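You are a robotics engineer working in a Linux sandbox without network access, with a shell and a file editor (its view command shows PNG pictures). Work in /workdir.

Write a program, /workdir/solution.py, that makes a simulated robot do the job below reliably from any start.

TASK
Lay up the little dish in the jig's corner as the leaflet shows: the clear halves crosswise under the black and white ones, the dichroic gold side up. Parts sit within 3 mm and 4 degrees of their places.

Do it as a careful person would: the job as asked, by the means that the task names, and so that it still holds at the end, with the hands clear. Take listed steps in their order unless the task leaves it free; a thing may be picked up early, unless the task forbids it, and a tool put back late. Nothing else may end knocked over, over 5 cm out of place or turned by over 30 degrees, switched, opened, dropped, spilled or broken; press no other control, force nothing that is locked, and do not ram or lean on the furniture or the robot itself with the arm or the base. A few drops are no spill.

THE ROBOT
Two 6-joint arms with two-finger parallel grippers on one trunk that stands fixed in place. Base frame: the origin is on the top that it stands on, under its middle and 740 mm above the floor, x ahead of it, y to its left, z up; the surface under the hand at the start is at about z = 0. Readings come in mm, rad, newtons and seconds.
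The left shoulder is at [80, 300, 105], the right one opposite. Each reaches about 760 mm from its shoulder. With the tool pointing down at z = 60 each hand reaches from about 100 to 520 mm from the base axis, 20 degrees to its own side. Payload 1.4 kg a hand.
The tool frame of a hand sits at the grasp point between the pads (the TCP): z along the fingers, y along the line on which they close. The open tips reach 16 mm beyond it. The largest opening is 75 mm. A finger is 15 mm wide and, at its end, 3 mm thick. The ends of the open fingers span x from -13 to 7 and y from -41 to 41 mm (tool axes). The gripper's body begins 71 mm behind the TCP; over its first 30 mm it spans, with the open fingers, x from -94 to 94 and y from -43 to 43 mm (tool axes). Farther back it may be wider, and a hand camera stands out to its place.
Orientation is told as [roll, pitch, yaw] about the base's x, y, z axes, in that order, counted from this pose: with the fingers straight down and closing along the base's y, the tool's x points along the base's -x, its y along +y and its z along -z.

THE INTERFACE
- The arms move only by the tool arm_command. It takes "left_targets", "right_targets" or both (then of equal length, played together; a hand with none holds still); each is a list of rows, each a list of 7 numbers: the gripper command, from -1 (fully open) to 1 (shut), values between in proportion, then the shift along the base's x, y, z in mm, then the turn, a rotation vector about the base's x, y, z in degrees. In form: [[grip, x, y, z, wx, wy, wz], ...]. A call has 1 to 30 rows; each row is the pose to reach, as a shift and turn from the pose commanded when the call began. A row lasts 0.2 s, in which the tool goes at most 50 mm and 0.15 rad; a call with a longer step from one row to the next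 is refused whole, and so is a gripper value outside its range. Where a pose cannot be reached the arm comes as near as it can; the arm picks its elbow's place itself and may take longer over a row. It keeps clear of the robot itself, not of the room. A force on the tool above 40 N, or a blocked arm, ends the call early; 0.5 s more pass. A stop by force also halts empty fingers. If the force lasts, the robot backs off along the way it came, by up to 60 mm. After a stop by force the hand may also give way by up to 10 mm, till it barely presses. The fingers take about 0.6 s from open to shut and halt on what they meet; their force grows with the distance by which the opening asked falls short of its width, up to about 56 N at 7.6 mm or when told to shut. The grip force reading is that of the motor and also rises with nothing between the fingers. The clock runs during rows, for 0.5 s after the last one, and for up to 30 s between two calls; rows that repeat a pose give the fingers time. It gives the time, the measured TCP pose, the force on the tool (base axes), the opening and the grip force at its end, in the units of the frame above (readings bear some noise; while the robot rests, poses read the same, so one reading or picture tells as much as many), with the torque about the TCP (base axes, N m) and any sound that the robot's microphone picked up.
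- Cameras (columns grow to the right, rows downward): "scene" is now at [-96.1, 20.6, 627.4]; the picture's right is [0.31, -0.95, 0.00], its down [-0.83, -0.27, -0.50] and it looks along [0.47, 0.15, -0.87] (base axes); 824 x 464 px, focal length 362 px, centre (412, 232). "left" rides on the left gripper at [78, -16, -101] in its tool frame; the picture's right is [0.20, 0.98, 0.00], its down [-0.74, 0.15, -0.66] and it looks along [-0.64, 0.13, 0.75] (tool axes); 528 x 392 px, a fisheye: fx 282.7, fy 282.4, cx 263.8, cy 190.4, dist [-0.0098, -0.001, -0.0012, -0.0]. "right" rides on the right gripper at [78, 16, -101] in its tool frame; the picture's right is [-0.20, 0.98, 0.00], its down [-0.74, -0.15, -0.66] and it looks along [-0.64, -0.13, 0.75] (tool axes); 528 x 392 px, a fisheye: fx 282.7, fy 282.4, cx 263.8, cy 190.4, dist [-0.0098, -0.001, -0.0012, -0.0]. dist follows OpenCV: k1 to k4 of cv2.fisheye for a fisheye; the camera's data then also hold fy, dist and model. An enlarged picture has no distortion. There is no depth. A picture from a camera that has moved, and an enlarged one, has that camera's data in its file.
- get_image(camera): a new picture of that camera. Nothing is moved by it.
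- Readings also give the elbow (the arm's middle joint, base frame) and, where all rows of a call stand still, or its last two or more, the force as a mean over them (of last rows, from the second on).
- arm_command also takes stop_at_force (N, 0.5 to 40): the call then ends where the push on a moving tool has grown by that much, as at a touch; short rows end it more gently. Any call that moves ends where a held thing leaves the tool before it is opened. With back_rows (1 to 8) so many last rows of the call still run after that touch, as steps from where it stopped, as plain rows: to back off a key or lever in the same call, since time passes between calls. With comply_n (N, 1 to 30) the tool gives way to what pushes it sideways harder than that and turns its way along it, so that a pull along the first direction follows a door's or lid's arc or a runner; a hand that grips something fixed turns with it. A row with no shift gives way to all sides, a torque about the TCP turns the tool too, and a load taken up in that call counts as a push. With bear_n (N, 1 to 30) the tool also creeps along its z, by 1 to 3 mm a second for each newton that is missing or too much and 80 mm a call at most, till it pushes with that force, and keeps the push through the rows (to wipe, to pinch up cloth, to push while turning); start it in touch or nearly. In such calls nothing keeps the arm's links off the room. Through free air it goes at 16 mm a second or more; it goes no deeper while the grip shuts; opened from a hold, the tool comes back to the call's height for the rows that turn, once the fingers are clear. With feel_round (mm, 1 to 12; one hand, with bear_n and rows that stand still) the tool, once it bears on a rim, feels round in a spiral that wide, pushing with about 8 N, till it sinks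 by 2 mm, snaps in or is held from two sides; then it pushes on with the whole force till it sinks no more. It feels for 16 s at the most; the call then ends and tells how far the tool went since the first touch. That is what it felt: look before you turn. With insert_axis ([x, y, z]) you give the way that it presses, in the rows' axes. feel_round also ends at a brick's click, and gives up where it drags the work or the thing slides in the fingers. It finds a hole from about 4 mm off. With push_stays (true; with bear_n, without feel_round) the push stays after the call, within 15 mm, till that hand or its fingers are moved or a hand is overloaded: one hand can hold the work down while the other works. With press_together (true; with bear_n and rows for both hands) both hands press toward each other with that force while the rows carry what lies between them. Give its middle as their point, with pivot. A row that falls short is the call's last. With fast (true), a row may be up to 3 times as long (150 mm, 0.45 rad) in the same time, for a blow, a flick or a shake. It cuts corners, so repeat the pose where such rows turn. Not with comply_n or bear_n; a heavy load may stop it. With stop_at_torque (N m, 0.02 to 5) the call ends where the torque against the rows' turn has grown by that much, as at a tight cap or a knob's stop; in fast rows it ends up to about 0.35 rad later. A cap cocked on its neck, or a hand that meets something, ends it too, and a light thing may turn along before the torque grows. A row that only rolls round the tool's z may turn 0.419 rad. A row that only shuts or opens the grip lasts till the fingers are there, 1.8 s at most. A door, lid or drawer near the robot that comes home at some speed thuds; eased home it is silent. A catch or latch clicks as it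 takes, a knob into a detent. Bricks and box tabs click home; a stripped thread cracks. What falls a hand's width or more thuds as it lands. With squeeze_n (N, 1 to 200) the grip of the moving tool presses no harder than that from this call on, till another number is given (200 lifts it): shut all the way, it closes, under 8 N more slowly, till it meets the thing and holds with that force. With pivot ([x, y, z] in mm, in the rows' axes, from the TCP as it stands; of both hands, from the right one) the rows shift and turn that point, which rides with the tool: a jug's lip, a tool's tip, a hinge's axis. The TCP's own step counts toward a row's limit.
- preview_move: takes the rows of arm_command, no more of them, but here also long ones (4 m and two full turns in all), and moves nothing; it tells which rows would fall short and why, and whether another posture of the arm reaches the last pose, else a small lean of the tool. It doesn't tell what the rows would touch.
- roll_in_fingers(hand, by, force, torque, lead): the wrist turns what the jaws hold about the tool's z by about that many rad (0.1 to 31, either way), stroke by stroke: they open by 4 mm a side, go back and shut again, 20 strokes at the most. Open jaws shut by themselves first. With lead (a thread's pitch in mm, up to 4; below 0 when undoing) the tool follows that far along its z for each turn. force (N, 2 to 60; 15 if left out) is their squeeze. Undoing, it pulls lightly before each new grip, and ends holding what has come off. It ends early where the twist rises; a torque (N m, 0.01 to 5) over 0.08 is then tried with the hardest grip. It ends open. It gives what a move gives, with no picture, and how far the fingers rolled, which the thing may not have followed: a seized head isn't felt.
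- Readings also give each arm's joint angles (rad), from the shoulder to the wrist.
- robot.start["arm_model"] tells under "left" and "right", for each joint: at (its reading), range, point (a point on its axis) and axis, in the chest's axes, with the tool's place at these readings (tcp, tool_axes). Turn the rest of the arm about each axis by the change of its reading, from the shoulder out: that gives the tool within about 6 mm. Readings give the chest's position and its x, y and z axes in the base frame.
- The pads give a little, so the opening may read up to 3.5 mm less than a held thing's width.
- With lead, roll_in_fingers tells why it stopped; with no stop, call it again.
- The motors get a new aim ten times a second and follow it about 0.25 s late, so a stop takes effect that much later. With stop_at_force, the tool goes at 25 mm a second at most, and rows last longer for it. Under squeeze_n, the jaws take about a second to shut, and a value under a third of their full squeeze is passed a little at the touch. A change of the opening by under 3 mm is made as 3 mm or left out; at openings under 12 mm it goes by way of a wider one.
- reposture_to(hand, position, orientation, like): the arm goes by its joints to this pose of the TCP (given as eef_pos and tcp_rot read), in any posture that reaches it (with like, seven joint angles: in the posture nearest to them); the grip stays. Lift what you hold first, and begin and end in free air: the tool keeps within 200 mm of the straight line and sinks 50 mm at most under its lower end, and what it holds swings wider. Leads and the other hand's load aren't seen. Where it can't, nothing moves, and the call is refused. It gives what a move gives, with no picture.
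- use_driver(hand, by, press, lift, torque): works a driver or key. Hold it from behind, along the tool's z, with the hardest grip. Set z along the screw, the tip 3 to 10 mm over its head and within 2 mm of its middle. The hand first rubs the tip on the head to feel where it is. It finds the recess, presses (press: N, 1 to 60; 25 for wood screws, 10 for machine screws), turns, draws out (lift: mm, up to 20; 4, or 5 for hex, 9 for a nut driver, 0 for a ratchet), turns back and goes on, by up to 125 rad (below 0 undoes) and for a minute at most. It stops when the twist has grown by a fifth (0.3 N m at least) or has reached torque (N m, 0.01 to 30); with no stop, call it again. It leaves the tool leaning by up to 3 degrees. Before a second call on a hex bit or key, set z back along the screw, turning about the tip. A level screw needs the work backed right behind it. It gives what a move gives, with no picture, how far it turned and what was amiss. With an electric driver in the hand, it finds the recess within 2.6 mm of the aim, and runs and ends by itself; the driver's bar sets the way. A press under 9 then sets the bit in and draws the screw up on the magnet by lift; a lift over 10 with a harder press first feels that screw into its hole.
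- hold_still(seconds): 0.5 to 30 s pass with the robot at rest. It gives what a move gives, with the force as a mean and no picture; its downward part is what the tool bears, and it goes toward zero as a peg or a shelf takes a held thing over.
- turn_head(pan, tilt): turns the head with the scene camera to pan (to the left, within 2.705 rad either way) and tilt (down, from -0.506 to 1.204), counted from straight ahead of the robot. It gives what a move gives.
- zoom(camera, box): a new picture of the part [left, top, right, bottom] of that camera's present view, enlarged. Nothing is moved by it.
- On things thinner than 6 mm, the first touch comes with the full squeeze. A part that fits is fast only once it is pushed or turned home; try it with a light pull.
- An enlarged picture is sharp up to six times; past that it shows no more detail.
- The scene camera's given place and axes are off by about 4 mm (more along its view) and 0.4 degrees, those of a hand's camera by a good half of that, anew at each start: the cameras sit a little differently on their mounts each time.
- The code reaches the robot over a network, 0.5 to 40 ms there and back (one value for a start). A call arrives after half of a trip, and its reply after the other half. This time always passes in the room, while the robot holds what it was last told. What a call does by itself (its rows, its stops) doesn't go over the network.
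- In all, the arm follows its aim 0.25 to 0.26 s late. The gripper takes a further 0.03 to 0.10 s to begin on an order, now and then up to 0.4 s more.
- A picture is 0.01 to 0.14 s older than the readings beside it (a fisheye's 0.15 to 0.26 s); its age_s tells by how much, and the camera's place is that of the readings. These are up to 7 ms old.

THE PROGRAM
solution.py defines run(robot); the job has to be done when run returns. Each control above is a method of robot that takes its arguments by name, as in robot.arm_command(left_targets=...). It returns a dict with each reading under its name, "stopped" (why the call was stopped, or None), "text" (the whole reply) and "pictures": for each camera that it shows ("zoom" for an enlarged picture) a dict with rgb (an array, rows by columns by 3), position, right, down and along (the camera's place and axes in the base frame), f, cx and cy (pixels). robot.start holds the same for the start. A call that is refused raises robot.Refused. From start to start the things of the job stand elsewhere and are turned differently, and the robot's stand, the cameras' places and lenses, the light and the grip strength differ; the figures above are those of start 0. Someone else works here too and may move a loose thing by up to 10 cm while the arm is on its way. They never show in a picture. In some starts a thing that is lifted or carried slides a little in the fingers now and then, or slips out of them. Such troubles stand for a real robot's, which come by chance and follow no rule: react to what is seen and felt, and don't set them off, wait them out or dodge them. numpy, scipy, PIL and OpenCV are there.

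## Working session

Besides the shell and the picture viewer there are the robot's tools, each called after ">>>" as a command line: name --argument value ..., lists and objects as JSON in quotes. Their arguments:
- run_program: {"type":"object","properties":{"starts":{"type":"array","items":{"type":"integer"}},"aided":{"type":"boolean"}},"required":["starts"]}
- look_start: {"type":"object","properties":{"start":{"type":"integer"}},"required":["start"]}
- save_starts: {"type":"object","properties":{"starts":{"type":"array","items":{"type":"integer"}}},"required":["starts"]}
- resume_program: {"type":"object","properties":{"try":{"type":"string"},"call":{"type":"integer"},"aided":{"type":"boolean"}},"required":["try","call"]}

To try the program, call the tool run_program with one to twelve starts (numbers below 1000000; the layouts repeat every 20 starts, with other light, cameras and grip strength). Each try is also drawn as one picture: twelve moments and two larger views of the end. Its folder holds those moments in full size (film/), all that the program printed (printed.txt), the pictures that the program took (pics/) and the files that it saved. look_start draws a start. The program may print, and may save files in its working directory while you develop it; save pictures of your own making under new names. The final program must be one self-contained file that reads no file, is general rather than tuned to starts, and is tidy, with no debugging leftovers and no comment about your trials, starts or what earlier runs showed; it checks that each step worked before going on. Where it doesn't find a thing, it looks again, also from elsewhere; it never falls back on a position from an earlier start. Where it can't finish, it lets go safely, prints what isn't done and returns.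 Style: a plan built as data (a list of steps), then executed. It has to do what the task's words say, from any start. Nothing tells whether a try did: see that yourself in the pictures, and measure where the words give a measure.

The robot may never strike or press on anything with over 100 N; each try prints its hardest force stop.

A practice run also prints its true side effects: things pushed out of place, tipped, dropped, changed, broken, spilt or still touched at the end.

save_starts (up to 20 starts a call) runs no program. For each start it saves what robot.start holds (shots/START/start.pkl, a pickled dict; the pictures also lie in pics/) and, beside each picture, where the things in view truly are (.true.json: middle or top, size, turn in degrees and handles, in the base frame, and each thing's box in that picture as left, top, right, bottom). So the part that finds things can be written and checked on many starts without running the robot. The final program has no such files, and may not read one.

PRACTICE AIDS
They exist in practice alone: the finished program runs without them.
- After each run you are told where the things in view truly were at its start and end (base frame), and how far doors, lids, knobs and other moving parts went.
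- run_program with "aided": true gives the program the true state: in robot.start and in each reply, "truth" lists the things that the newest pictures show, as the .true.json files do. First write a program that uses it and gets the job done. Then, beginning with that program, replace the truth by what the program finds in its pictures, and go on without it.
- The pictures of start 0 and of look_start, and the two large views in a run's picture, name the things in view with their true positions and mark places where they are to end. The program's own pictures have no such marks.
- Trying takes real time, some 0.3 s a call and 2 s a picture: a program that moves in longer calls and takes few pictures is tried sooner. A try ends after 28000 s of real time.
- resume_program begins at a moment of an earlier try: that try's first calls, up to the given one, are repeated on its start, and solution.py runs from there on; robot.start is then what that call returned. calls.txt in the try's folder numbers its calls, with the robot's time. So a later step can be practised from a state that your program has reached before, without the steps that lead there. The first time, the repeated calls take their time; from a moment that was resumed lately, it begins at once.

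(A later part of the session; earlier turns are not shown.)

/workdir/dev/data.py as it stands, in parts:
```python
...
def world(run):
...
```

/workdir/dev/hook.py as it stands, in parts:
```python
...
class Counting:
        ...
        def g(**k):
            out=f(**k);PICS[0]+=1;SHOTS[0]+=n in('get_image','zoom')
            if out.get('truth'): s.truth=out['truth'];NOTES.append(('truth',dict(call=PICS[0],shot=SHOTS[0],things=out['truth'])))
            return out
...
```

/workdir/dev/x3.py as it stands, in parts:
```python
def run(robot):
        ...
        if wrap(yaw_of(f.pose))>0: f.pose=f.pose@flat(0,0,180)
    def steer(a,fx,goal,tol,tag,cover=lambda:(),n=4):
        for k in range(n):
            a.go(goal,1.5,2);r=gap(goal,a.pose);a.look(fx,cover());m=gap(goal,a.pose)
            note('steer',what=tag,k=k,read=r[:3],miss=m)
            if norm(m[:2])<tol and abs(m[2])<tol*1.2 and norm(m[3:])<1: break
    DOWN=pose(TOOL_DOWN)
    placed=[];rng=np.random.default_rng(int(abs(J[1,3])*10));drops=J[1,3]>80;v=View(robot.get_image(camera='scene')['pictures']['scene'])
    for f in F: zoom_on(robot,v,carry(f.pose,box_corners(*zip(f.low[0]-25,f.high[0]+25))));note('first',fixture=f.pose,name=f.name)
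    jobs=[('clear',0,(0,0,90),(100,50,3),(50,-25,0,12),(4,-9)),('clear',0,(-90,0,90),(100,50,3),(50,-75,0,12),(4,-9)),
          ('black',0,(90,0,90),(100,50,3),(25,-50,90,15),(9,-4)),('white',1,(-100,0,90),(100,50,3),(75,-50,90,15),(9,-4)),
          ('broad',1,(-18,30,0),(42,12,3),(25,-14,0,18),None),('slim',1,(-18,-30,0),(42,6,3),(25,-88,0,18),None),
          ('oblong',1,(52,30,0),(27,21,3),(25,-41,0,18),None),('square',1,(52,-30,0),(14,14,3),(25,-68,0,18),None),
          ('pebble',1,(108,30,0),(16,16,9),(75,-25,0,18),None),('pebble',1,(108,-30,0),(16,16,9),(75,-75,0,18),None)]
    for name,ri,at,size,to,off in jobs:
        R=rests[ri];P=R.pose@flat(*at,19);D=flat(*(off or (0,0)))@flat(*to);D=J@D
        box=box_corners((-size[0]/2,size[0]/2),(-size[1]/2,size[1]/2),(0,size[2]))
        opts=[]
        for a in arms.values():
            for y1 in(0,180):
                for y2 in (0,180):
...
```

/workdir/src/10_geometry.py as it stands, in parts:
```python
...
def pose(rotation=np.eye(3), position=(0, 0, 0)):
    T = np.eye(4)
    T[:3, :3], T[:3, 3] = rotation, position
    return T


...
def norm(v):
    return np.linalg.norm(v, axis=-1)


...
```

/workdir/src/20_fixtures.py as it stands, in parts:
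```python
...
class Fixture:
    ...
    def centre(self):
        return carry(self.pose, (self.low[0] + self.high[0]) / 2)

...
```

```bash
cd /workdir && cat src/55_bench.py
```

```text
# ---------------------------------------------------------------- what is known of the table

def square_about(centre, half):
    return centre + box_corners((-half, half), (-half, half), (0,))


class Bench:
    """The arms, the fixtures and the pieces, kept up to date by looking."""

    def __init__(self, robot, pieces):
        self.robot, self.pieces = robot, pieces
        self.arms = [Arm(robot, side) for side in ("left", "right")]
        self.fixtures, self.overview, self.blank = [], None, None

    @property
    def jig(self):
        return self.fixtures[0]

    def nearest(self, point):
        return sorted(self.fixtures, key=lambda fixture: fixture.distance(point))

    def others(self, piece):
        return [other for other in self.pieces if other is not piece and other.pose is not None]

    def blocks(self, piece=None, bearing=False):
        """Everything but the piece itself; with bearing, also without what lies on it."""
        others = [other for other in self.others(piece) if not (bearing and piece.pose is not None and other.lies_on(piece))]
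        return [block for fixture in self.fixtures for block in fixture.blocks()] + [other.block for other in others]

    def park(self):
        for arm in self.arms:
            arm.park()

    def look(self, arm):
        """A hand camera's view, with the arm's pose corrected by it."""
        load = arm.load and arm.load.piece
        cover = [other.body(1) for other in self.others(load) if norm(other.pose[:3, 3] - arm.pose[:3, 3]) < 300]
        if load:
            cover.append(carry(arm.pose @ arm.load.held, slab(load.kind.size, 4)))
        return arm.look(self.nearest(arm.pose[:3, 3])[:2], cover)

    def jig_view(self):
        """A close view of the jig from the head, its camera's pose corrected by the jig's edges."""
        self.park()
        view = zoom_on(self.robot, self.overview, square_about(self.jig.centre, 100))
        bare = view.without(view.covered([piece.body(1) for piece in self.others(None)], 4))
        step, _, count, _ = self.jig.match(bare, lambda v: inverse(self.jig.pose) @ moved(view.pose, v),
                                           spread([4] * 3, [0.4] * 3), (8, 4, 3, 3), slack=1.6)
        note("jig_view", step=step, count=count, pose=moved(view.pose, step))  #DEV
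        if count < 60:
            raise Trouble("the jig isn't where it was")
        view.pose = moved(view.pose, step)
        return view

    def survey(self):
        """Finds the jig and the rests, or finds them again; turns the head where some are missing."""
        self.park()
        (pan, tilt), found, home = self.robot.start["head pan, tilt"], [], None
        for k, swing in enumerate((0, 0.4, -0.4, -0.8)):
            if k:
                self.robot.turn_head(pan=pan + swing, tilt=tilt)
            view = View(self.robot.get_image(camera="scene")["pictures"]["scene"])
            found += find_fixtures(self.robot, view, found)
            if home is None and any(fixture.name == "jig" for fixture in found):
                home = pan + swing
            if len(found) == 3:
                break
        if k:
            self.robot.turn_head(pan=pan if home is None else home, tilt=tilt)
            view = View(self.robot.get_image(camera="scene")["pictures"]["scene"])
        if home is None:
            raise Trouble("the jig can't be seen")
        self.overview = view
        for fixture in sorted(found, key=lambda f: f.name):
            self._adopt(fixture)

    def _adopt(self, new):
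        """Adds a fixture, or moves the known one, with what lies on it, to where it now is."""
        known = [f for f in self.fixtures if f.name == new.name and norm(f.centre - new.centre) < 130]
        if not known:
            self.fixtures.append(new)
            return
        old = min(known, key=lambda f: norm(f.centre - new.centre))
        turned = wrap(yaw_of(new.pose) - yaw_of(old.pose), 180)
        if norm(old.centre - new.centre) > 3 or abs(turned) > 1.5:
            change = flat(*new.pose[:2, 3], yaw_of(old.pose) + turned) @ inverse(old.pose)
            for piece in self.others(None):
                if old.distance(piece.pose[:3, 3]) < 0:
                    piece.pose = change @ piece.pose
            old.pose = change @ old.pose

    def take_stock(self):
        """Finds the pieces where they are laid out, and so the ribs under them."""
        self.blank = self.jig_view()
        for rest in self.fixtures[1:]:
            view = zoom_on(self.robot, self.overview, carry(rest.pose, slab((310, 164, 25))))
            for piece in sorted(self.pieces, key=lambda p: p.kind == CLEAR):
                if piece.pose is None:
                    self.search(piece, self.sight(piece, view), raised(rest.pose, RIB_TOP), 125, sure=True)
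        for piece in self.pieces:
            if piece.pose is None:
                self.locate(piece)
        for rest in self.fixtures[1:]:
            rest.ribs = [(inverse(rest.pose) @ where, size) for piece in self.others(None)
                         if rest.distance(piece.pose[:3, 3]) < 0 for where, size in piece.kind.ribs_under(piece.pose)]

    def sight(self, piece, view, blank=None):
        return Sight(view, piece.kind, self.fixtures, self.others(piece), blank)

    def confirm(self, piece, sight):
        """Whether the piece shows where it is thought to be; its pose is then measured anew."""
        T = sight.fit_resting(piece.kind.settled(self.blocks(piece, True), *piece.pose[:2, 3], yaw_of(piece.pose)))
        for T in (T, sight.fit_resting(piece.pose)):
            pro, contra = sight.votes(T)
            note("confirm", name=piece.kind.name, pro=pro, contra=contra, d=gap(T, piece.pose), pose=T)  #DEV
            if pro > 0.08 and contra < 0.17 * pro:
                piece.pose = T
                return True
        return False

    def search(self, piece, sight, near, radius, turns=90, sure=False):
        """Whether the piece shows within radius of near; its pose is then set."""
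        twins = [other.pose for other in self.others(piece) if other.kind == piece.kind]
        for T in sight.find(self.blocks(piece, True), near, radius, turns):
            if all(norm(gap(T, twin)[:2]) > 10 for twin in twins):
                pro, contra = sight.votes(T)
                note("search", name=piece.kind.name, radius=radius, pro=pro, contra=contra, at=T[:3, 3], yaw=yaw_of(T), tilt=tilt_of(T), pose=T)  #DEV
                if pro > (0.5 if sure else 0.3) and contra < (0.25 if sure else 0.4) * pro:
                    piece.pose = T
                    return True
                break
        return False

    def _head_view(self, centre):
        self.park()
        return zoom_on(self.robot, self.overview, square_about(centre, 130))

    def _hand_view(self, centre):
        arm = min(self.arms, key=lambda a: norm(a.linkage.base - centre))
        out = centre - arm.linkage.base
        bearing = flat(*arm.linkage.base[:2], np.degrees(np.arctan2(out[1], out[0])))
        self.arms[arm is self.arms[0]].park()
        arm.set_grip(75)
        arm.travel(bearing @ pointing_down(np.clip(norm(out[:2]) + 10, 200, 400), 0, 110, 0))
        return self.look(arm)

    def locate(self, piece):
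        """Looks for a piece where it was last, then all over the table, with the head and with a hand."""
        last = (self.jig.centre if piece.pose is None else piece.pose[:3, 3]) * [1, 1, 0] + [0, 0, 14]
        tiles = sorted(box_corners((190, 360, 500), range(-600, 601, 170), (14,)), key=lambda p: norm(p - last))
        rests = [carry(rest.pose, (x, 0, RIB_TOP)) for rest in self.fixtures[1:] for x in (-65, 65)]
        rounds = [(self._head_view, [last]), (self._head_view, tiles[:4]), (self._hand_view, [last]),
                  (self._head_view, tiles[4:]), (self._hand_view, rests)]
        for viewer, centres in rounds:
            for centre in centres:
                try:
                    if self.search(piece, self.sight(piece, viewer(centre)), pose(position=centre), 125):
                        return
                except Trouble:
                    continue
        piece.pose = None

    def inspect(self):
        """Looks at the jig and measures the pieces in it, the upper ones first."""
        view = self.jig_view()
        for piece in sorted(self.others(None), key=lambda p: -p.pose[2, 3]):
            if self.jig.distance(piece.pose[:3, 3]) < 0:
                sight = self.sight(piece, view, self.blank)
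                hidden = any(other.lies_on(piece) for other in self.others(piece)) and sum(sight.votes(piece.pose)) < 0.12
                if not (hidden or self.confirm(piece, sight) or self.search(piece, sight, piece.pose, 110, sure=True)):
                    self.locate(piece)

    def free_spots(self, kind):
        """Places on the bare table near a fixture with room for a piece and the fingers, the roomiest first."""
        self.park()
        view, grain = View(self.robot.get_image(camera="scene")["pictures"]["scene"]), 4.0
        rgb, seen = view.top_view(view.rgb, flat(300, 0), (200, 500), grain)
        room = grain * cv2.distanceTransform(np.pad((blueness(rgb) > 0.07) & seen, 1).astype(np.uint8), cv2.DIST_L2, 5)[1:-1, 1:-1]
        cells = np.argwhere(room[::3, ::3] > np.hypot(*kind.size[:2]) / 2 + 20) * 3
        spots = np.column_stack([cells[:, ::-1] * grain + (100, -500), np.zeros(len(cells))])
        off = np.min([fixture.distance(spots) for fixture in self.fixtures], 0)
        return spots[np.argsort(np.abs(off - kind.size[0] / 2 - 45))]
```

```bash
cd /workdir && cat src/60_work.py
```

```text
# ---------------------------------------------------------------- handling the pieces

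SQUEEZE = 15.0
FINGER_END = FINGER[0][2]  # a finger's thickness at its end
LEANS = (0, 8, -8, 16, -16)  # leaning the hand about its closing line adds reach
RELEASE_GAP, PUSH_OPENING, PUSH_GAP, OVERTRAVEL = 3.0, 14.0, 4.5, 2.5


def hand_over(frame, lean):
    """The fingertips closing along a frame's y, leaning, with their lowest corner in its x-y plane."""
    lean = np.radians(lean)
    return frame @ pose(turn([0, -lean, 0]) @ TOOL_DOWN, (0, 0, 5 * abs(np.sin(lean))))


def floor_under_fingers(blocks, frame, inner, outer):
    """How far the blocks stand above a frame's x-y plane where the fingers are, inner to outer along its y."""
    points = carry(frame, box_corners((-6, 0, 6), np.outer((-1, 1), np.linspace(inner, outer, 6)).ravel(), (0,)))
    return (height_map(blocks, points) - points[:, 2]).max()


@dataclass
class Grasp:
    """A way to carry a piece: the hand's pose in the piece's frame, and that frame at both ends."""
    arm: Arm
    hand: np.ndarray
    width: float
    gap: float
    source: np.ndarray
    target: np.ndarray


@dataclass
class Load:
    """A piece in the fingers; held is its pose in the frame of the fingertips."""
    piece: Piece
    held: np.ndarray
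    width: float


class Worker:
    def __init__(self, bench):
        self.bench = bench

    # ---- choosing how

    def ease(self, arm, hand):
        """How well an arm reaches a pose and sees its landmark from there; None where it doesn't reach."""
        if norm((hand[:3, 3] - arm.linkage.base)[:2]) > 540:
            return None
        room = min(arm.linkage.room(raised(hand, height)) for height in (0, 45))
        fixture = self.bench.nearest(hand[:3, 3])[0]
        rays = carry(inverse(hand @ arm.mount) @ fixture.pose, fixture.edges[:, :3])
        return (rays[:, 2] > 0.72 * norm(rays)).mean() + 3 * min(room, 0.2) if room > 0.02 else None

    def best(self, arm, options):
        """Of (hand pose, anything) pairs the one that an arm does most easily, after its ease."""
        rated = [(self.ease(arm, hand), hand, extra) for hand, extra in options]
        return max((r for r in rated if r[0] is not None), key=lambda r: r[0], default=None)

    def plan_carry(self, piece, source, target):
        """The plainest grasp with room for the fingers at both ends (at the source alone without a target), or None."""
        kind, blocks = piece.kind, self.bench.blocks(piece)
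        shifts = (0, 15, -15, 30, -30) if kind.is_half else (0, 10, -10) if kind.size[0] > 35 else (0,)
        grips = [(shift, 0, kind.size[1]) for shift in shifts] + [(0, 90, kind.size[0])] * (kind.period == 180 and not kind.is_half)
        turns = [flat(0, 0, angle) for angle in range(0, 360, kind.period)]
        deepest = 3.0 if kind.is_round else 1.3
        for (shift, angle, width), gap_, lean in sorted(product(grips, (8.0, 3.5), LEANS), key=lambda o: (
                abs(o[0][0]) / 6 + o[0][1] / 45 + (8 - o[1]) / 2 + abs(o[2]) / 10)):
            grip = flat(shift, 0, angle)
            ends = []
            for frame, room in ((source, gap_), (source if target is None else target, RELEASE_GAP)):
                floors = [(frame @ T, floor_under_fingers(blocks, frame @ T @ grip, width / 2 + 1.5, width / 2 + room + FINGER_END))
                          for T in turns]
                ends.append([(hand_over(T @ raised(grip, max(floor, 0)), lean), T) for T, floor in floors if floor < deepest])
            rated = [(arm, *(self.best(arm, end) for end in ends)) for arm in self.bench.arms]
            rated = [r for r in rated if r[1] and r[2]]
            if rated:
                arm, (_, hand, start), (_, _, end) = max(rated, key=lambda r: r[1][0] + r[2][0])
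                note("grasp", name=kind.name, side=arm.side, shift=shift, angle=angle, gap=gap_, lean=lean, at=start[:3, 3], to=end[:3, 3])  #DEV
                return Grasp(arm, inverse(start) @ hand, width, gap_, start, end)
        return None

    def plan_by_table(self, piece, target=None):
        """A grasp that takes a piece to the bare table, from where an arm can take it on to target."""
        spots = self.bench.free_spots(piece.kind)
        reach = np.array([norm(spots - arm.linkage.base) for arm in self.bench.arms])
        spots = spots[(reach.min(0) > 200) & ((reach.min(0) if target is None else reach.max(0)) < 440)]
        if target is None:
            spots = spots[norm(spots - piece.pose[:3, 3]) < 300]
        for spot, yaw in product(spots[:40:4], (0, 90)):
            between = flat(*spot[:2], yaw)
            grasp = self.plan_carry(piece, piece.pose, between)
            if grasp and (target is None or self.plan_carry(piece, between, target)):
                return grasp
        return None

    # ---- moving by sight

    def steer(self, arm, goal, within, low, high, seen=None):
        """Brings the fingertips to goal(), to within so many mm sideways and from low to high in height.

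        seen(view) may change the goal after each look."""
        arm.strain = 0.0
        for k in range(8):
            arm.go(goal(), 0.9, 3, stride=8)
            if arm.strain > 9:
                raise Trouble("something is under the fingers")
            view = self.bench.look(arm)
            if seen:
                seen(view)
            off = gap(arm.pose, goal())
            note("steer", k=k, off=off, strain=arm.strain)  #DEV
            if norm(off[:2]) < within * (1 + k / 8) and low < off[2] < high and norm(off[3:]) < 1.2 + k / 8:
                return
        raise Trouble("the hand doesn't come to its place")

    def approach(self, arm, hand, height):
        self.bench.arms[arm is self.bench.arms[0]].park()
        arm.travel(raised(hand, height))
        return self.bench.look(arm)

    # ---- picking up and laying down

    def pick(self, piece, grasp):
        arm, bench = grasp.arm, self.bench
        piece.pose = grasp.source

        def goal():
            return piece.pose @ grasp.hand

        def measure(view):
            sight = bench.sight(piece, view)
            if not (bench.confirm(piece, sight) or bench.search(piece, sight, piece.pose, 12, 12)):
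                raise Trouble(f"the {piece.kind.name} isn't where it was")
            if norm(gap(piece.pose, grasp.source)) > 12:
                raise Trouble(f"the {piece.kind.name} has moved")

        def check(view):
            pro, contra = bench.sight(piece, view).votes(piece.pose)
            if contra > max(pro, 0.3):
                measure(view)

        arm.set_grip(75)
        measure(self.approach(arm, goal(), 50))
        arm.set_grip(min(75, grasp.width + 2 * grasp.gap))
        self.steer(arm, lambda: raised(goal(), 14), 2.5, -3, 3, measure)
        self.steer(arm, goal, 1.2, -1.5, 0.8, check)
        off = inverse(goal()) @ arm.pose
        arm.set_grip(0, squeeze_n=SQUEEZE)
        arm.set_grip(0)
        note("gripped", name=piece.kind.name, opening=arm.opening, off=off[:3, 3])  #DEV
        if not arm.holds(grasp.width):
            arm.set_grip(min(75, grasp.width + 2 * grasp.gap))
            raise Trouble(f"the fingers missed the {piece.kind.name}")
        arm.load = Load(piece, inverse(grasp.hand @ pose(position=off[:3, 3] * [1, 0, 1])), grasp.width)

    def measure_load(self, arm, view):
        """Sees how the piece sits in the fingers: it can slide along them and swing about their closing line."""
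        load = arm.load
        sight, axes = self.bench.sight(load.piece, view), np.kron(np.eye(2), load.held[:3, :3].T)
        swing, twist = (4, 0.5) if load.piece.kind.is_half else (0.01, 0.01) if load.piece.kind.is_round else (1, 1)
        T = sight.fit(arm.pose @ load.held, axes @ spread(4, 0.7, 0.5, 0.3, swing, twist) @ axes.T)
        pro, contra = sight.votes(T)
        note("load", name=load.piece.kind.name, pro=pro, contra=contra, d=gap(inverse(arm.pose) @ T, load.held))  #DEV
        if pro > 0.15 and contra < 0.4 * pro:
            load.held = inverse(arm.pose) @ T

    def lay(self, grasp):
        arm, load = grasp.arm, grasp.arm.load

        def goal():
            """Neither the piece nor the fingertips quite touch: fingers that rub would drag the glass below."""
            hand = grasp.target @ inverse(load.held)
            ends = carry(hand, finger(load.width, 1, FINGER[:1]) + [0, 0, PAD_OVERHANG])
            return raised(hand, max(0.8, 1.5 + grasp.target[2, 3] - ends[:, 2].min()))

        self.measure_load(arm, self.approach(arm, goal(), 30))
        self.steer(arm, lambda: raised(goal(), 8), 2.5, -3, 3, lambda view: self.measure_load(arm, view))
        self.steer(arm, goal, 1.5 if load.piece.kind.is_half else 0.8, -1.0, 1.1)
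        self.release(arm)

    def release(self, arm):
        load, T = arm.load, arm.pose @ arm.load.held
        load.piece.pose = None
        load.piece.pose = load.piece.kind.settled(self.bench.blocks(load.piece), *T[:2, 3], yaw_of(T))
        arm.load = None
        arm.set_grip(max(13, load.width + 2 * RELEASE_GAP))
        note("released", name=load.piece.kind.name, at=(inverse(self.bench.jig.pose) @ T)[:3, 3], tips=arm.pose[2, 3])  #DEV
        arm.go(raised(arm.pose, 14), tries=1, stride=5)

    def carry_piece(self, piece, grasp):
        self.pick(piece, grasp)
        self.lay(grasp)

    def let_go(self):
        """Sets down what a hand still holds, right where it is, and frees the fingers."""
        for arm in self.bench.arms:
            if arm.load and arm.holds(arm.load.width):
                T, piece = arm.pose @ arm.load.held, arm.load.piece
                resting = piece.kind.settled(self.bench.blocks(piece), *T[:2, 3], yaw_of(T))
                with suppress(Trouble):
                    arm.go(raised(arm.pose, carry(resting, slab(piece.kind.size))[:, 2].max() - T[2, 3]), stride=6)
            if arm.load:
                self.release(arm)

    # ---- pushing

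    def plan_push(self, piece, outward):
        """The arm and hand pose for a push on the side of a piece that faces outward, or None."""
        size, T = piece.kind.size, piece.pose
        depth = min(size[k] / 2 / max(abs(T[:3, k] @ outward), 1e-6) for k in (0, 1))
        side = T[:3, 3] + depth * outward
        side[2] = level_of(T, side)
        frame = flat(*(side + (PUSH_GAP + FINGER_END + PUSH_OPENING / 2) * outward)[:2],
                     np.degrees(np.arctan2(outward[1], outward[0])) + 90, side[2])
        floor = floor_under_fingers(self.bench.blocks(piece), frame, PUSH_OPENING / 2, PUSH_OPENING / 2 + FINGER_END + PUSH_GAP - 1.5)
        for lean in LEANS if floor < 1 else ():
            options = [(hand_over(raised(frame, max(floor, -3) + 1) @ flat(0, 0, angle), lean), None) for angle in (0, 180)]
            rated = [(self.best(arm, options), arm) for arm in self.bench.arms]
            rated = [(best[0] + 0.5 * (not arm.parked), arm, best[1]) for best, arm in rated if best]
            if rated:
                return (*max(rated, key=lambda r: r[0])[1:], side)
        return None

    def push(self, piece, outward, way):
        """Slides a piece against outward by up to way. The hand stands still and one opening finger does the
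        pushing, which is far steadier than the arm. Returns whether there was room for the fingers."""
        plan = self.plan_push(piece, outward)
        if plan is None:
            return False
        arm, hand, side = plan
        self.approach(arm, hand, 30)
        arm.set_grip(PUSH_OPENING)
        self.steer(arm, lambda: raised(hand, 9), 2.0, -3, 3)
        self.steer(arm, lambda: hand, 1.5, -1.2, 0.8)
        ahead = (arm.pose[:3, 3] - side) @ outward - FINGER_END
        opening = min(75, 2 * (ahead + way + OVERTRAVEL))
        arm.set_grip(opening)
        note("pushed", name=piece.kind.name, side=arm.side, way=way, tips=arm.pose[2, 3], want=opening, got=arm.opening)  #DEV
        arm.set_grip(max(PUSH_OPENING, opening - 12))
        arm.go(raised(arm.pose, 14), tries=1, stride=5)
        piece.pose = pose(position=-min(way, opening / 2 - ahead) * outward) @ piece.pose
        return True
```

```bash
cd /workdir && cat src/70_job.py; cat build.py; cat dev/hook.py
```

```text
# ---------------------------------------------------------------- the job

@dataclass(eq=False)
class Step:
    """A piece and its place in the jig's frame: x, y, yaw and the height of its underside."""
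    kind: Kind
    place: tuple
    piece: Piece = None
    tries: int = 0


def make_plan():
    """The leaflet's steps, in its order."""
    base, top, trim = PAPER_TOP, PAPER_TOP + 3, PAPER_TOP + 6
    return [Step(CLEAR, (50, -25, 0, base)), Step(CLEAR, (50, -75, 0, base)),
            Step(BLACK, (25, -50, 90, top)), Step(WHITE, (75, -50, 90, top)),
            Step(BROAD, (25, -14, 0, trim)), Step(SLIM, (25, -88, 0, trim)),
            Step(OBLONG, (25, -41, 0, trim)), Step(SQUARE, (25, -68, 0, trim)),
            Step(PEBBLE, (75, -25, 0, trim)), Step(PEBBLE, (75, -75, 0, trim))]


OUTWARD = np.array([[1.0, 0, 0], [0, -1.0, 0]])  # away from each of the two fences, in the jig's frame
SIDE_ROOM, END_ROOM = 9.0, 6.0  # a half is laid down this far from its place, for the fingers, then pushed home
MOST_TRIES, MOST_ACTIONS = 12, 60


class Job:
    """Carries out a plan: after every action it looks at the jig and takes up the first step that isn't done."""

    def __init__(self, robot, plan):
        self.plan = plan
        for step in plan:
            step.piece = Piece(step.kind)
        self.bench = Bench(robot, [step.piece for step in plan])
        self.worker = Worker(self.bench)

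    def place(self, step):
        return self.bench.jig.pose @ flat(*step.place)

    def error(self, step):
        """The piece's offsets from its place: away from each fence, in height, and in yaw."""
        T = inverse(self.bench.jig.pose) @ step.piece.pose
        shift = T[:3, 3] - flat(*step.place)[:3, 3]
        return OUTWARD @ shift, shift[2], 0 if step.kind.is_round else wrap(yaw_of(T) - step.place[2], step.kind.period)

    def is_level(self, step):
        return step.piece.pose is not None and abs(self.error(step)[1]) < 1.5 and tilt_of(step.piece.pose) < 2.5

    def is_done(self, step):
        if not self.is_level(step):
            return False
        offsets, _, yaw = self.error(step)
        return norm(offsets) < (2.0 if step.tries < 4 else 2.6) and abs(yaw) < (2.6 if step.tries < 4 else 3.5)

    def can_slide_home(self, step):
        if not (step.kind.is_half and self.is_level(step)):
            return False
        offsets, _, yaw = self.error(step)
        return offsets.min() > -2 and offsets.max() < 65 and abs(yaw) < 15

    def share_out(self):
        """Of two like pieces, the earlier step gets the one that is nearer to being in place."""
        for first, second in combinations(self.plan, 2):
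            if first.kind == second.kind and not self.is_done(first):
                costs = []
                for _ in range(2):
                    known = first.piece.pose is not None
                    costs.append((not known, not self.can_slide_home(first), known and norm(self.error(first)[0])))
                    first.piece, second.piece = second.piece, first.piece
                if costs[1] < costs[0] and not (self.is_done(second) and not second.kind.is_half):
                    first.piece, second.piece = second.piece, first.piece

    def slide_home(self, step):
        """Pushes a half into the corner: sideways, by way of its neighbour if that is laid, then lengthwise."""
        sideways = int(step.place[2] == 0)
        outer = [s for s in self.plan if s.place[3] == step.place[3] and self.can_slide_home(s)][-1]
        for pushed, axis in ((outer, sideways), (step, 1 - sideways)):
            outward = self.bench.jig.pose[:3, :3] @ OUTWARD[axis]
            self.worker.push(pushed.piece, outward, max(0, self.error(pushed)[0][axis]))
            offsets, _, yaw = self.error(pushed)
            if offsets[axis] < 1:
                pushed.piece.pose = pushed.piece.pose @ flat(0, 0, -yaw)

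    def landing(self, step):
        """Where a piece is laid down."""
        room = ((END_ROOM, SIDE_ROOM) if step.place[2] == 0 else (SIDE_ROOM, END_ROOM)) if step.kind.is_half else (0, 0)
        return self.bench.jig.pose @ pose(position=np.array(room) @ OUTWARD) @ flat(*step.place)

    def obstacle(self, step):
        """A piece that has to go before this step's piece can be carried to its place, or None."""
        later = [s.piece for s in self.plan[self.plan.index(step) + 1:] if s.piece.pose is not None]
        grown = np.add(step.kind.size[:2], (4, 14) if step.kind.is_half else 2)
        spots = carry(self.landing(step), footprint(*grown, 3))
        found = next((piece for piece in later if height_map([piece.block], spots).max() > step.place[3] + 1), step.piece)
        for _ in self.plan:
            found = next((piece for piece in self.bench.others(found) if piece.lies_on(found)), found)
        return None if found is step.piece else found

    def advance(self, step):
        """Does the next thing that brings a step's piece nearer to its place."""
        worker, piece = self.worker, step.piece
        if piece.pose is None:
            self.bench.locate(piece)
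            if piece.pose is None:
                step.tries += MOST_TRIES // 2
                raise Trouble(f"the {step.kind.name} can't be found")
        elif self.can_slide_home(step):
            self.slide_home(step)
        else:
            obstacle, target = self.obstacle(step), self.landing(step)
            if obstacle:
                piece, grasp = obstacle, worker.plan_by_table(obstacle)
            else:
                grasp = worker.plan_carry(piece, piece.pose, target) or worker.plan_by_table(piece, target)
            if grasp is None:
                raise Trouble(f"there is no way to take the {piece.kind.name}")
            worker.carry_piece(piece, grasp)

    def recover(self, piece):
        self.worker.let_go()
        self.bench.survey()
        self.bench.locate(piece)

    def undone(self):
        return [step for step in self.plan if not (self.bench.fixtures and self.is_done(step))]

    def execute(self):
        self.bench.survey()
        self.bench.take_stock()
        troubled = None
        for _ in range(MOST_ACTIONS):
            step = None
            try:
                if troubled:
                    self.recover(troubled.piece)
                troubled = None
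                self.bench.inspect()
                self.share_out()
                step = next(iter(self.undone()), None)
                note("state", errors=[(s.kind.name[:3], *np.round(self.error(s)[0], 1).tolist(), round(float(self.error(s)[2]), 1)) for s in self.plan if s.piece.pose is not None and norm(self.error(s)[0]) < 40])  #DEV
                if step is None or step.tries >= MOST_TRIES:
                    return
                step.tries += 1
                self.advance(step)
            except Trouble as trouble:
                print(f"Starting over with this step: {trouble}.")
                note("TROUBLE", why=str(trouble))  #DEV
                troubled = step or troubled or self.plan[0]

    def finish(self):
        for action in (self.worker.let_go, *(arm.park for arm in self.bench.arms)):
            with suppress(Trouble):
                action()


def run(robot):
    job = Job(robot, make_plan())
    try:
        job.execute()
    except Trouble as trouble:
        print(f"Stopping: {trouble}.")
    job.finish()
    undone = job.undone()
    print("Not in place: " + ", ".join(step.kind.name for step in undone) + "." if undone else "The dish is laid up.")
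import glob,sys
mode=sys.argv[1] if len(sys.argv)>1 else 'dev'
s=''.join(open(f).read().rstrip('\n')+'\n\n\n' for f in sorted(glob.glob('/workdir/src/[0-7]*.py'))).rstrip('\n')+'\n'
if mode=='final': s=''.join(l for l in s.splitlines(True) if not l.rstrip().endswith('#DEV'))
else: s+='\n'+(open(mode).read() if mode!='dev' else '')+'\n'+open('/workdir/dev/hook.py').read()
compile(s,'solution.py','exec');open('/workdir/solution.py','w').write(s);print(len(s.splitlines()),'lines')
import pickle, time, traceback
NOTES=[];LINES=[];PICS=[0];QUIET={'move','look','truth'};SHOTS=[0]
np.set_printoptions(suppress=True,precision=1,linewidth=200)
def note(tag,**k):
    if 'reply' in k: k['reply']={a:b for a,b in k['reply'].items() if a not in('pictures','text','arm_model')}
    k['call']=PICS[0];k['shot']=SHOTS[0];NOTES.append((tag,k))
    if tag not in QUIET or k.get('stopped'):
        LINES.append(' '.join(map(str,(PICS[0],tag,*[f"{a}={b:.2f}" if isinstance(b,(float,np.floating)) else f"{a}={b}" for a,b in k.items() if a not in('shot','call','reply','cover') and not(isinstance(b,np.ndarray) and b.ndim>1)]))))
class Counting:
    def __init__(s,r): s.r=r;s.start=r.start;s.Refused=r.Refused;s.truth=[]
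    def __getattr__(s,n):
        f=getattr(s.r,n)
        def g(**k):
            out=f(**k);PICS[0]+=1;SHOTS[0]+=n in('get_image','zoom')
            if out.get('truth'): s.truth=out['truth'];NOTES.append(('truth',dict(call=PICS[0],shot=SHOTS[0],things=out['truth'])))
            return out
        return g
_run=run
def run(robot):
    try: _run(Counting(robot))
    except Exception: print(traceback.format_exc()[-500:])
    pickle.dump(NOTES,open('notes.pkl','wb'))
    open('notes.txt','w').write('\n'.join(LINES)+'\n')
```

```bash
cd /workdir && cat dev/data.py dev/core.py; echo ------; cat dev/t20.py; echo -----; cat dev/t17.py; echo ----; cat dev/t18.py; echo ----; cat dev/res.py dev/n.py dev/tl.py; ls runs
```

```text
exec(open('/workdir/dev/core.py').read())
import os,functools
@functools.lru_cache(None)
def notes(run): return pickle.load(open(glob.glob(f'/workdir/runs/{run}')[0]+'/notes.pkl','rb'))
@functools.lru_cache(None)
def files(run): return sorted([f for f in glob.glob(f'/workdir/runs/{run}/pics/*.png') if not os.path.basename(f).startswith('000')],key=lambda f:int(os.path.basename(f).split('_')[0]))
def picture(run,shot):
    f=files(run)[shot-1];d=json.load(open(f[:-4]+'.json'));d['rgb']=cv2.imread(f)[...,::-1].copy();return d
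def looks(run): return {k['shot']:k for t,k in notes(run) if t=='look'}
def truth(run,shot): return ([k['things'] for t,k in notes(run) if t=='truth' and k['shot']==shot]+[[]])[0]
def handview(run,shot):
    k=looks(run)[shot];v=View(picture(run,shot));v.pose=k['tips']@k['mount'];v.k=k
    parts=[PALM]+[finger(k['opening'],side,sec) for side in(-1,1) for sec in(FINGER[:2],FINGER[1:])]
    return v.without(v.covered([carry(k['tips'],p) for p in parts],4))
def label(im,t):
    im=np.clip(im*(170/np.percentile(im,85)),0,255).astype(np.uint8).copy();cv2.putText(im,str(t),(5,20),0,.6,(255,255,0),2);return im
def tpose(x): 
    T=flat(*x['centre'][:2],x['yaw']+(90 if x['size'][1]>x['size'][0] else 0),x['foot_top_z'][0]);return T
def true_frame(run,F,kind):
    """maps the true base frame to mine, by way of a fixture"""
    if kind=='jig':
        J=F;x0=min((390,340),key=lambda v:abs(v-J[0,3]));y0=round(J[1,3]/50)*50
        return J@inverse(flat(x0,y0,-90))
    rs=[x for t,k in notes(run) if t=='truth' for x in k['things'] if 'rest' in x['name'] and norm(np.array(x['centre'][:2])-F[:2,3])<30]
    x=rs[0];return pose(position=(*(F[:2,3]-x['centre'][:2]),0))
def reg(run,shot,J,kind='jig'):
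    fx=Fixture(kind,JIG_BOXES,J,JIG_MARKS) if kind=='jig' else Fixture(kind,REST_BOXES,J)
    v=View(picture(run,shot));x,c,n,sh=fx.match(v,lambda y:inverse(J)@moved(v.pose,y),spread([4]*3,[.4]*3),(8,4,3,3),1.6);v.pose=moved(v.pose,x);return v
KINDS={'clear':CLEAR,'black':BLACK,'white':WHITE,'broad':BROAD,'slim':SLIM,'oblong':OBLONG,'square':SQUARE,'pebble':PEBBLE}
def kind_of(name): return next((v for k,v in KINDS.items() if k in name and 'rest' not in name),None)
def fixtures(run):
    F=[]
    for t,k in notes(run):
        if t=='fixture' and k['count']>80 and k['share']>.2:
            if k['name']=='jig': F.append(Fixture('jig',JIG_BOXES,flat(*k['at'],k['yaw'])@flat(-58.95,58.95),JIG_MARKS))
            else: F.append(Fixture('rest',REST_BOXES,flat(*k['at'],k['yaw'])))
    return F
def err(T,U,kind):
    return np.r_[T[:3,3]-U[:3,3],0 if kind.is_round else wrap(yaw_of(T)-yaw_of(U),kind.period),tilt_of(T)]
@functools.lru_cache(None)
def world(run):
    F=fixtures(run);things=[x for t,k in notes(run) if t=='truth' for x in k['things']]
    for f in F[1:]:
        G=true_frame(run,f.pose,'rest');seen={}
        for x in things:
            kd=kind_of(x['name'])
            if kd and x['foot_top_z'][0]==19 and x['tilt']==0 and f.distance(np.array(x['centre']))<0:
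                same=seen.setdefault(kd,[])
                if len(same)<(2 if kd in(CLEAR,PEBBLE) else 1) and all(norm(T[:2,3]-(G@tpose(x))[:2,3])>40 for T in same): same.append(G@tpose(x))
        f.ribs=[(inverse(f.pose)@w,s) for kd,Ts in seen.items() for T in Ts for w,s in kd.ribs_under(T)]
    return F
def blank_of(run):
    k=[k for t,k in notes(run) if t=='first' and k['name']=='jig']
    return reg(run,k[0]['shot'] if k else 4,world(run)[0].pose)
def truth_pose(x,G):
    kd=kind_of(x['name']);T=G@tpose(x);T[2,3]=sum(x['foot_top_z'])/2-kd.size[2]/2;return T
def anyview(run,shot):
    if shot in looks(run): return handview(run,shot)
    v=View(picture(run,shot));jv=[k for t,k in notes(run) if t=='jig_view' and k['shot']==shot]
    if jv: v.pose=jv[0]['pose']
    return v
def enhanced(v,T,half=(85,60),g=.5):
    im,seen=v.top_view(np.log(v.rgb[...,0]+6),T,half,g);return (np.clip(128+(blur(im,.7)-blur(im,10))*900,0,255)*(.5+.5*seen))[::-1]
import glob,pickle,json,sys,time
def note(*a,**k): pass
for f in sorted(glob.glob('/workdir/src/[0-7]*.py')): exec(compile(open(f).read(),f,'exec'))
np.set_printoptions(suppress=True,precision=2,linewidth=170)
def show(ims,cols,name='a',k=1):
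    ims=[cv2.resize(np.clip(i,0,255).astype(np.uint8),None,fx=k,fy=k,interpolation=cv2.INTER_CUBIC) for i in ims]
    ims=[np.dstack([i]*3) if i.ndim==2 else i for i in ims]
    h=max(i.shape[0] for i in ims);w=max(i.shape[1] for i in ims)
    ims=[np.pad(i,((0,h-i.shape[0]+2),(0,w-i.shape[1]+2),(0,0))) for i in ims]
    while len(ims)%cols: ims.append(ims[0]*0)
    cv2.imwrite(f'/workdir/dev/{name}.png',np.vstack([np.hstack(ims[i:i+cols]) for i in range(0,len(ims),cols)])[...,::-1])
------
exec(open('/workdir/dev/data.py').read())
import random
def cases():
    out=[]
    for run in [os.path.basename(d) for d in sorted(glob.glob('runs/01[012]_*'))]:
        F=world(run)[:3];L=looks(run);jv=[k['shot'] for t,k in notes(run) if t in('jig_view','inspect')]
        for s in list(L)+jv:
            tr=truth(run,s)
            if s in L and (L[s]['opening']<55 or L[s]['tips'][2,3]<28): continue
            out.append((run,s))
    random.seed(1);random.shuffle(out);return out
def setup(run,s):
    F=world(run)[:3];L=looks(run)
    v=anyview(run,s) if s in L or run[2]=='2' else reg(run,s,F[0].pose)
    fx=F[0] if s not in L else min(F,key=lambda f:norm(f.pose[:3,3]-L[s]['fixture'][:3,3]))
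    G=true_frame(run,fx.pose,fx.name);P=[(Piece(kind_of(x['name']),truth_pose(x,G)),x) for x in truth(run,s) if kind_of(x['name'])]
    bl=None
    if s not in L: bl=blank_of(run) if run[2]=='1' else anyview(run,[k['shot'] for t,k in notes(run) if t=='jig_view'][0])
    return F,v,fx,P,bl
if __name__=='__main__':
    R={};rng=np.random.default_rng(0)
    for run,s in cases()[:int(sys.argv[1])]:
        F,v,fx,P,bl=setup(run,s);cam='scene' if bl else 'hand'
        for p,x in P:
            if p.kind is not CLEAR or x['tilt'] or fx.distance(p.pose[:3,3])>0 or norm(p.pose[:2,3]-v.pose[:2,3])>(150 if not bl else 999): continue
            others=[q for q,_ in P if q is not p]
            if any(q.kind.is_half and q.lies_on(p) for q in others): continue
            S=Sight(v,CLEAR,F,others,bl);blocks=[b for f in F for b in f.blocks()]
            p.pose[2,3]=12 if fx.name=='jig' else 19
            for NZ in(3.5,5,7):
                T=S.fit_resting(blocks,p.pose@flat(*rng.normal(0,1,3)));R.setdefault((cam,fx.name,NZ),[]).append((*S.votes(T),norm(gap(T,p.pose)[:2]),abs(gap(T,p.pose)[5])))
                N=p.pose@flat(rng.uniform(-15,15),rng.choice([-20,20]),rng.choice([-30,30]));g=S.find(blocks,N,12,12)
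                R.setdefault((cam,fx.name+' null',NZ),[]).append((*S.votes(g[0]),0,0) if g else (0,1,0,0))
    for k in sorted(R):
        a=np.array(R[k]);print(k,len(a),'pro',np.percentile(a[:,0],[0,10,50,90,100]),'contra',np.percentile(a[:,1],[0,50,90,100]),*(('err',np.percentile(a[:,2],[50,90,100]),np.percentile(a[:,3],[90,100])) if 'null' not in k[1] else ()))
-----
exec(open('/workdir/dev/data.py').read())
# first views of the rests: every kind, wide search
for run in [os.path.basename(d) for d in sorted(glob.glob('runs/011_*'))][:int(sys.argv[1])]:
    F=fixtures(run);blocks=[b for f in F for b in f.blocks()];t0=time.time()
    for t,k in notes(run):
        if t!='first' or k['name']!='rest': continue
        v=View(picture(run,k['shot']));R=k['fixture'];G=true_frame(run,R,'rest');out=[]
        for nm,kind in KINDS.items():
            got=Sight(v,kind,F).find(blocks,raised(R,19),130,90)
            tr=[G@tpose(x) for x in truth(run,k['shot']) if kind_of(x['name']) is kind and norm(np.array(x['centre'][:2])-R[:2,3])<130]
            s='';used=[]
            for U in tr:
                m=[(sc,T) for sc,T in got if norm(T[:2,3]-U[:2,3])<12]
                s+=f' {m[0][0]:.2f}{err(m[0][1],U,kind)[:4].round(1)}' if m else ' MISSED'
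            fp=[sc for sc,T in got if all(norm(T[:2,3]-U[:2,3])>=12 for U in tr)]
            if tr or (fp and fp[0]>0): out.append(nm+s+(f' fp={fp[0]:.2f}' if fp and fp[0]>0 else ''))
        print(run,' | '.join(out).replace('  ',' '))
    print(round(time.time()-t0,1),'s')
----
exec(open('/workdir/dev/data.py').read())
for run in sys.argv[1:]:
    F=world(run);bl=blank_of(run);blocks=[b for f in F for b in f.blocks()];prev=[]
    for t,k in notes(run):
        if t=='dropped': at=k['at']
        if t!='dropzoom': continue
        v=View(picture(run,k['shot']));G=true_frame(run,k['near'],k['kind']);kind=KINDS[k['name']]
        tr=sorted([x for x in truth(run,k['shot']) if kind_of(x['name']) is kind and all(norm(np.array(x['centre'][:2])-T[:2,3])>8 for kk,T in prev if kk is kind)],key=lambda x:norm(np.array(x['centre'][:2])-at[:2]))
        if not tr: print('gone',k['name']);continue
        x=tr[0];U=truth_pose(x,G)
        S=Sight(v,kind,F,[carry(T,slab(kk.size)) for kk,T in prev if kk is not CLEAR],bl)
        got=S.find(blocks+[(T,kk.size) for kk,T in prev],flat(*at[:2],0,14),110,90)
        got=[g for g in got if all(norm(gap(g[1],T)[:2])>8 or abs(wrap(yaw_of(g[1])-yaw_of(T),180))>8 for kk,T in prev if kk is kind)]
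        print(run[4:],k['shot'],k['name'],'z',U[2,3],'tilt',x['tilt'],*[f"| {np.round(S.votes(T),2)} {err(T,U,kind).round(0)}" for sc,T in got[:2]])
        m=[T for sc,T in got if norm(T[:2,3]-U[:2,3])<8];prev.append((kind,m[0] if m else U))
----
"""summary of a batch: python3 dev/res.py 012"""
import glob,sys,pickle,os,numpy as np
from collections import Counter
for d in sorted(glob.glob(f'/workdir/runs/{sys.argv[1]}_*')):
    if not os.path.exists(d+'/notes.pkl'): print(d,'no notes',os.listdir(d));continue
    N=pickle.load(open(d+'/notes.pkl','rb'));c=Counter(t for t,k in N)
    print(os.path.basename(d),'calls',N[-1][1]['call'],'pics',N[-1][1]['shot'],'grips',c['gripped'],'pushes',c['pushed'],'|',*[f"{k['call']}:{k['why']};" for t,k in N if t=='TROUBLE'])
"""python3 dev/n.py run from to [tags...] : compact notes"""
import pickle,sys,glob,numpy as np
np.set_printoptions(suppress=True,precision=1,linewidth=200)
N=pickle.load(open(glob.glob(f'/workdir/runs/{sys.argv[1]}')[0]+'/notes.pkl','rb'));a,b=int(sys.argv[2]),int(sys.argv[3]);tags=sys.argv[4:]
skip={x[1:] for x in tags if x[0]=='-'}|{'move','truth','look','fixture','jig_view','mount'};tags=[x for x in tags if x[0]!='-']
for t,k in N:
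    if a<=k['call']<=b and (t in tags if tags else t not in skip):
        f=lambda v:f'{v:.2f}' if isinstance(v,(float,np.floating)) else ' '.join(str(v).split())
        print(f"{k['call']}/{k['shot']}",t,*[f(v) if x in('name','why') else f'{x}={f(v)}' for x,v in k.items() if x not in('shot','call','reply','cover') and not(isinstance(v,np.ndarray) and v.ndim>1)])
"""truth timeline: prints a thing whenever it changes while not being carried"""
import pickle,sys,numpy as np
N=pickle.load(open(f'/workdir/runs/{sys.argv[1]}/notes.pkl','rb'));a,b=int(sys.argv[2]),int(sys.argv[3]);key=sys.argv[4]
last=None;tips=None
for i,(t,k) in enumerate(N):
    if not a<=k['call']<=b: continue
    if t=='truth':
        cur=[(*[int(v) for v in x['centre']],int(x['yaw']),x['tilt']) for x in k['things'] if key in x['name']]
        lk=[kk for tt,kk in N[i:i+4] if tt=='look' and kk['call']==k['call']]
        if cur!=last: print(k['call'],k['shot'],cur,'tips',lk[-1]['tips'][:3,3].round(1) if lk else '',lk[-1]['opening'] if lk else '')
        last=cur
    elif t in('grip','down','pushed','job'): print(k['call'],t)
002_start15
003_start15
004_start15
005_start15
006_start15
006_start2
007_start15
008_start15
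009_start15
010_start1
010_start12
010_start18
010_start2
010_start5
010_start7
011_start22
011_start26
011_start29
011_start33
011_start34
011_start35
012_start20
012_start27
012_start32
012_start55
```

View /workdir/start0/pics/000_scene.png

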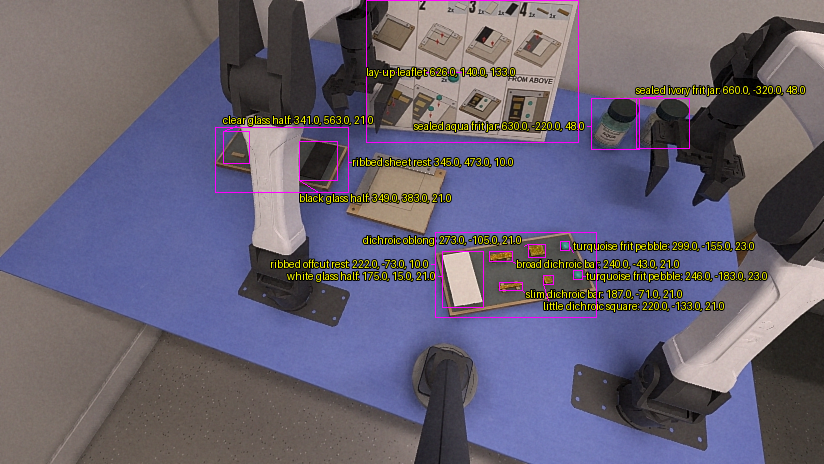

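```bash
cd /workdir && python3 - <<'E'
import re
s=open('dev/data.py').read()
s=s.replace("""    return F
def err(""","""    out=[]
    for f in F:
        if all(norm(f.centre-g.centre)>100 for g in out): out.append(f)
    return out[:3]
def err(""",1)
s=s.replace("x=rs[0];return pose(position=(*(F[:2,3]-x['centre'][:2]),0))","return pose(position=(*(F[:2,3]-rs[0]['centre'][:2]),0)) if rs else np.eye(4)")
open('dev/data.py','w').write(s)
E
python3 - <<'E'
exec(open('/workdir/dev/data.py').read())
for d in sorted(glob.glob('/workdir/runs/01[012]_*')):
    run=os.path.basename(d);F=world(run);print(run,[(f.name,f.centre[:2].round(),len(f.ribs)) for f in F])
E
time python3 dev/t20.py 150
```

```text
010_start1 [('jig', array([336.,  42.]), 0), ('rest', array([333., 288.]), 6), ('rest', array([ 324., -261.]), 10)]
010_start12 [('jig', array([332.,  -6.]), 0), ('rest', array([246., 271.]), 6), ('rest', array([ 316., -311.]), 10)]
010_start18 [('jig', array([333.,  38.]), 0), ('rest', array([299., 295.]), 6), ('rest', array([ 377., -220.]), 10)]
010_start2 [('jig', array([326.,  -6.]), 0), ('rest', array([ 231., -254.]), 10), ('rest', array([313., 297.]), 6)]
010_start5 [('jig', array([332., -10.]), 0), ('rest', array([375., 233.]), 6), ('rest', array([ 244., -294.]), 10)]
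010_start7 [('jig', array([ 338., -209.]), 0), ('rest', array([191., -72.]), 6), ('rest', array([ 300., -534.]), 10)]
011_start22 [('jig', array([326.,  -8.]), 0), ('rest', array([ 231., -255.]), 10), ('rest', array([312., 292.]), 6)]
011_start26 [('jig', array([279.,  46.]), 0), ('rest', array([242., 308.]), 6), ('rest', array([ 319., -244.]), 10)]
011_start29 [('jig', array([338.,  41.]), 0), ('rest', array([ 256., -238.]), 10), ('rest', array([303., 322.]), 6)]
011_start33 [('jig', array([ 333., -210.]), 0), ('rest', array([203.,   0.]), 6), ('rest', array([ 321., -477.]), 10)]
011_start34 [('jig', array([281.,  45.]), 0), ('rest', array([270., 307.]), 6), ('rest', array([ 239., -278.]), 10)]
011_start35 [('jig', array([330., -10.]), 0), ('rest', array([257., 259.]), 6), ('rest', array([ 215., -260.]), 10)]
012_start20 [('jig', array([332., 197.]), 0), ('rest', array([222., -68.]), 10), ('rest', array([346., 479.]), 6)]
012_start27 [('jig', array([ 331., -212.]), 0), ('rest', array([185., -77.]), 6), ('rest', array([ 291., -536.]), 10)]
012_start32 [('jig', array([329.,  -7.]), 0), ('rest', array([244., 268.]), 6), ('rest', array([ 314., -312.]), 10)]
012_start55 [('jig', array([339., -10.]), 0), ('rest', array([264., 258.]), 6), ('rest', array([ 226., -260.]), 10)]
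('hand', 'jig', 3.5) 36 pro [0.   0.05 0.38 0.75 0.94] contra [0.   0.25 0.57 0.77] err [ 3.1   7.65 11.85] [1.2  3.78]
('hand', 'jig', 5) 36 pro [0.   0.03 0.28 0.68 0.76] contra [0.   0.31 0.53 0.6 ] err [2.54 7.08 7.9 ] [1.22 3.88]
('hand', 'jig', 7) 36 pro [0.   0.   0.29 0.65 0.78] contra [0.   0.28 0.5  0.61] err [2.34 5.97 9.86] [2.4  5.81]
('hand', 'jig null', 3.5) 36 pro [0.   0.   0.29 0.44 0.72] contra [0.07 0.35 1.   1.  ]
('hand', 'jig null', 5) 36 pro [0.   0.   0.   0.35 0.68] contra [0.2 1.  1.  1. ]
('hand', 'jig null', 7) 36 pro [0.   0.   0.   0.22 0.53] contra [0.21 1.   1.   1.  ]
('hand', 'rest', 3.5) 44 pro [0.26 0.35 0.7  0.78 0.92] contra [0.   0.   0.03 0.09] err [0.53 1.33 5.1 ] [0.86 2.52]
('hand', 'rest', 5) 44 pro [0.26 0.35 0.72 0.78 0.93] contra [0.   0.   0.06 0.33] err [0.53 1.5  5.07] [0.76 1.31]
('hand', 'rest', 7) 44 pro [0.15 0.33 0.71 0.77 0.91] contra [0.   0.01 0.09 0.17] err [0.56 1.32 1.96] [0.81 2.49]
('hand', 'rest null', 3.5) 44 pro [0.12 0.22 0.3  0.41 0.92] contra [0.   0.27 0.38 0.44]
('hand', 'rest null', 5) 44 pro [0.   0.15 0.2  0.56 0.74] contra [0.   0.36 0.49 1.  ]
('hand', 'rest null', 7) 44 pro [0.   0.   0.   0.22 0.76] contra [0. 1. 1. 1.]
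('scene', 'jig', 3.5) 16 pro [0.16 0.28 0.55 0.99 1.  ] contra [0.   0.   0.38 0.57] err [1.66 5.01 6.01] [0.65 1.85]
('scene', 'jig', 5) 16 pro [0.1  0.25 0.54 0.99 1.  ] contra [0.   0.   0.03 0.22] err [1.7  3.7  4.09] [0.3  1.84]
('scene', 'jig', 7) 16 pro [0.11 0.25 0.54 0.99 1.  ] contra [0.   0.   0.11 0.51] err [1.65 3.8  5.44] [0.53 0.96]
('scene', 'jig null', 3.5) 16 pro [0.   0.   0.33 0.97 1.  ] contra [0.   0.41 1.   1.  ]
('scene', 'jig null', 5) 16 pro [0.   0.   0.   0.99 1.  ] contra [0. 1. 1. 1.]
('scene', 'jig null', 7) 16 pro [0.   0.   0.   0.98 1.  ] contra [0. 1. 1. 1.]
real	2m4.119s
user	3m51.562s
sys	0m1.557s
```

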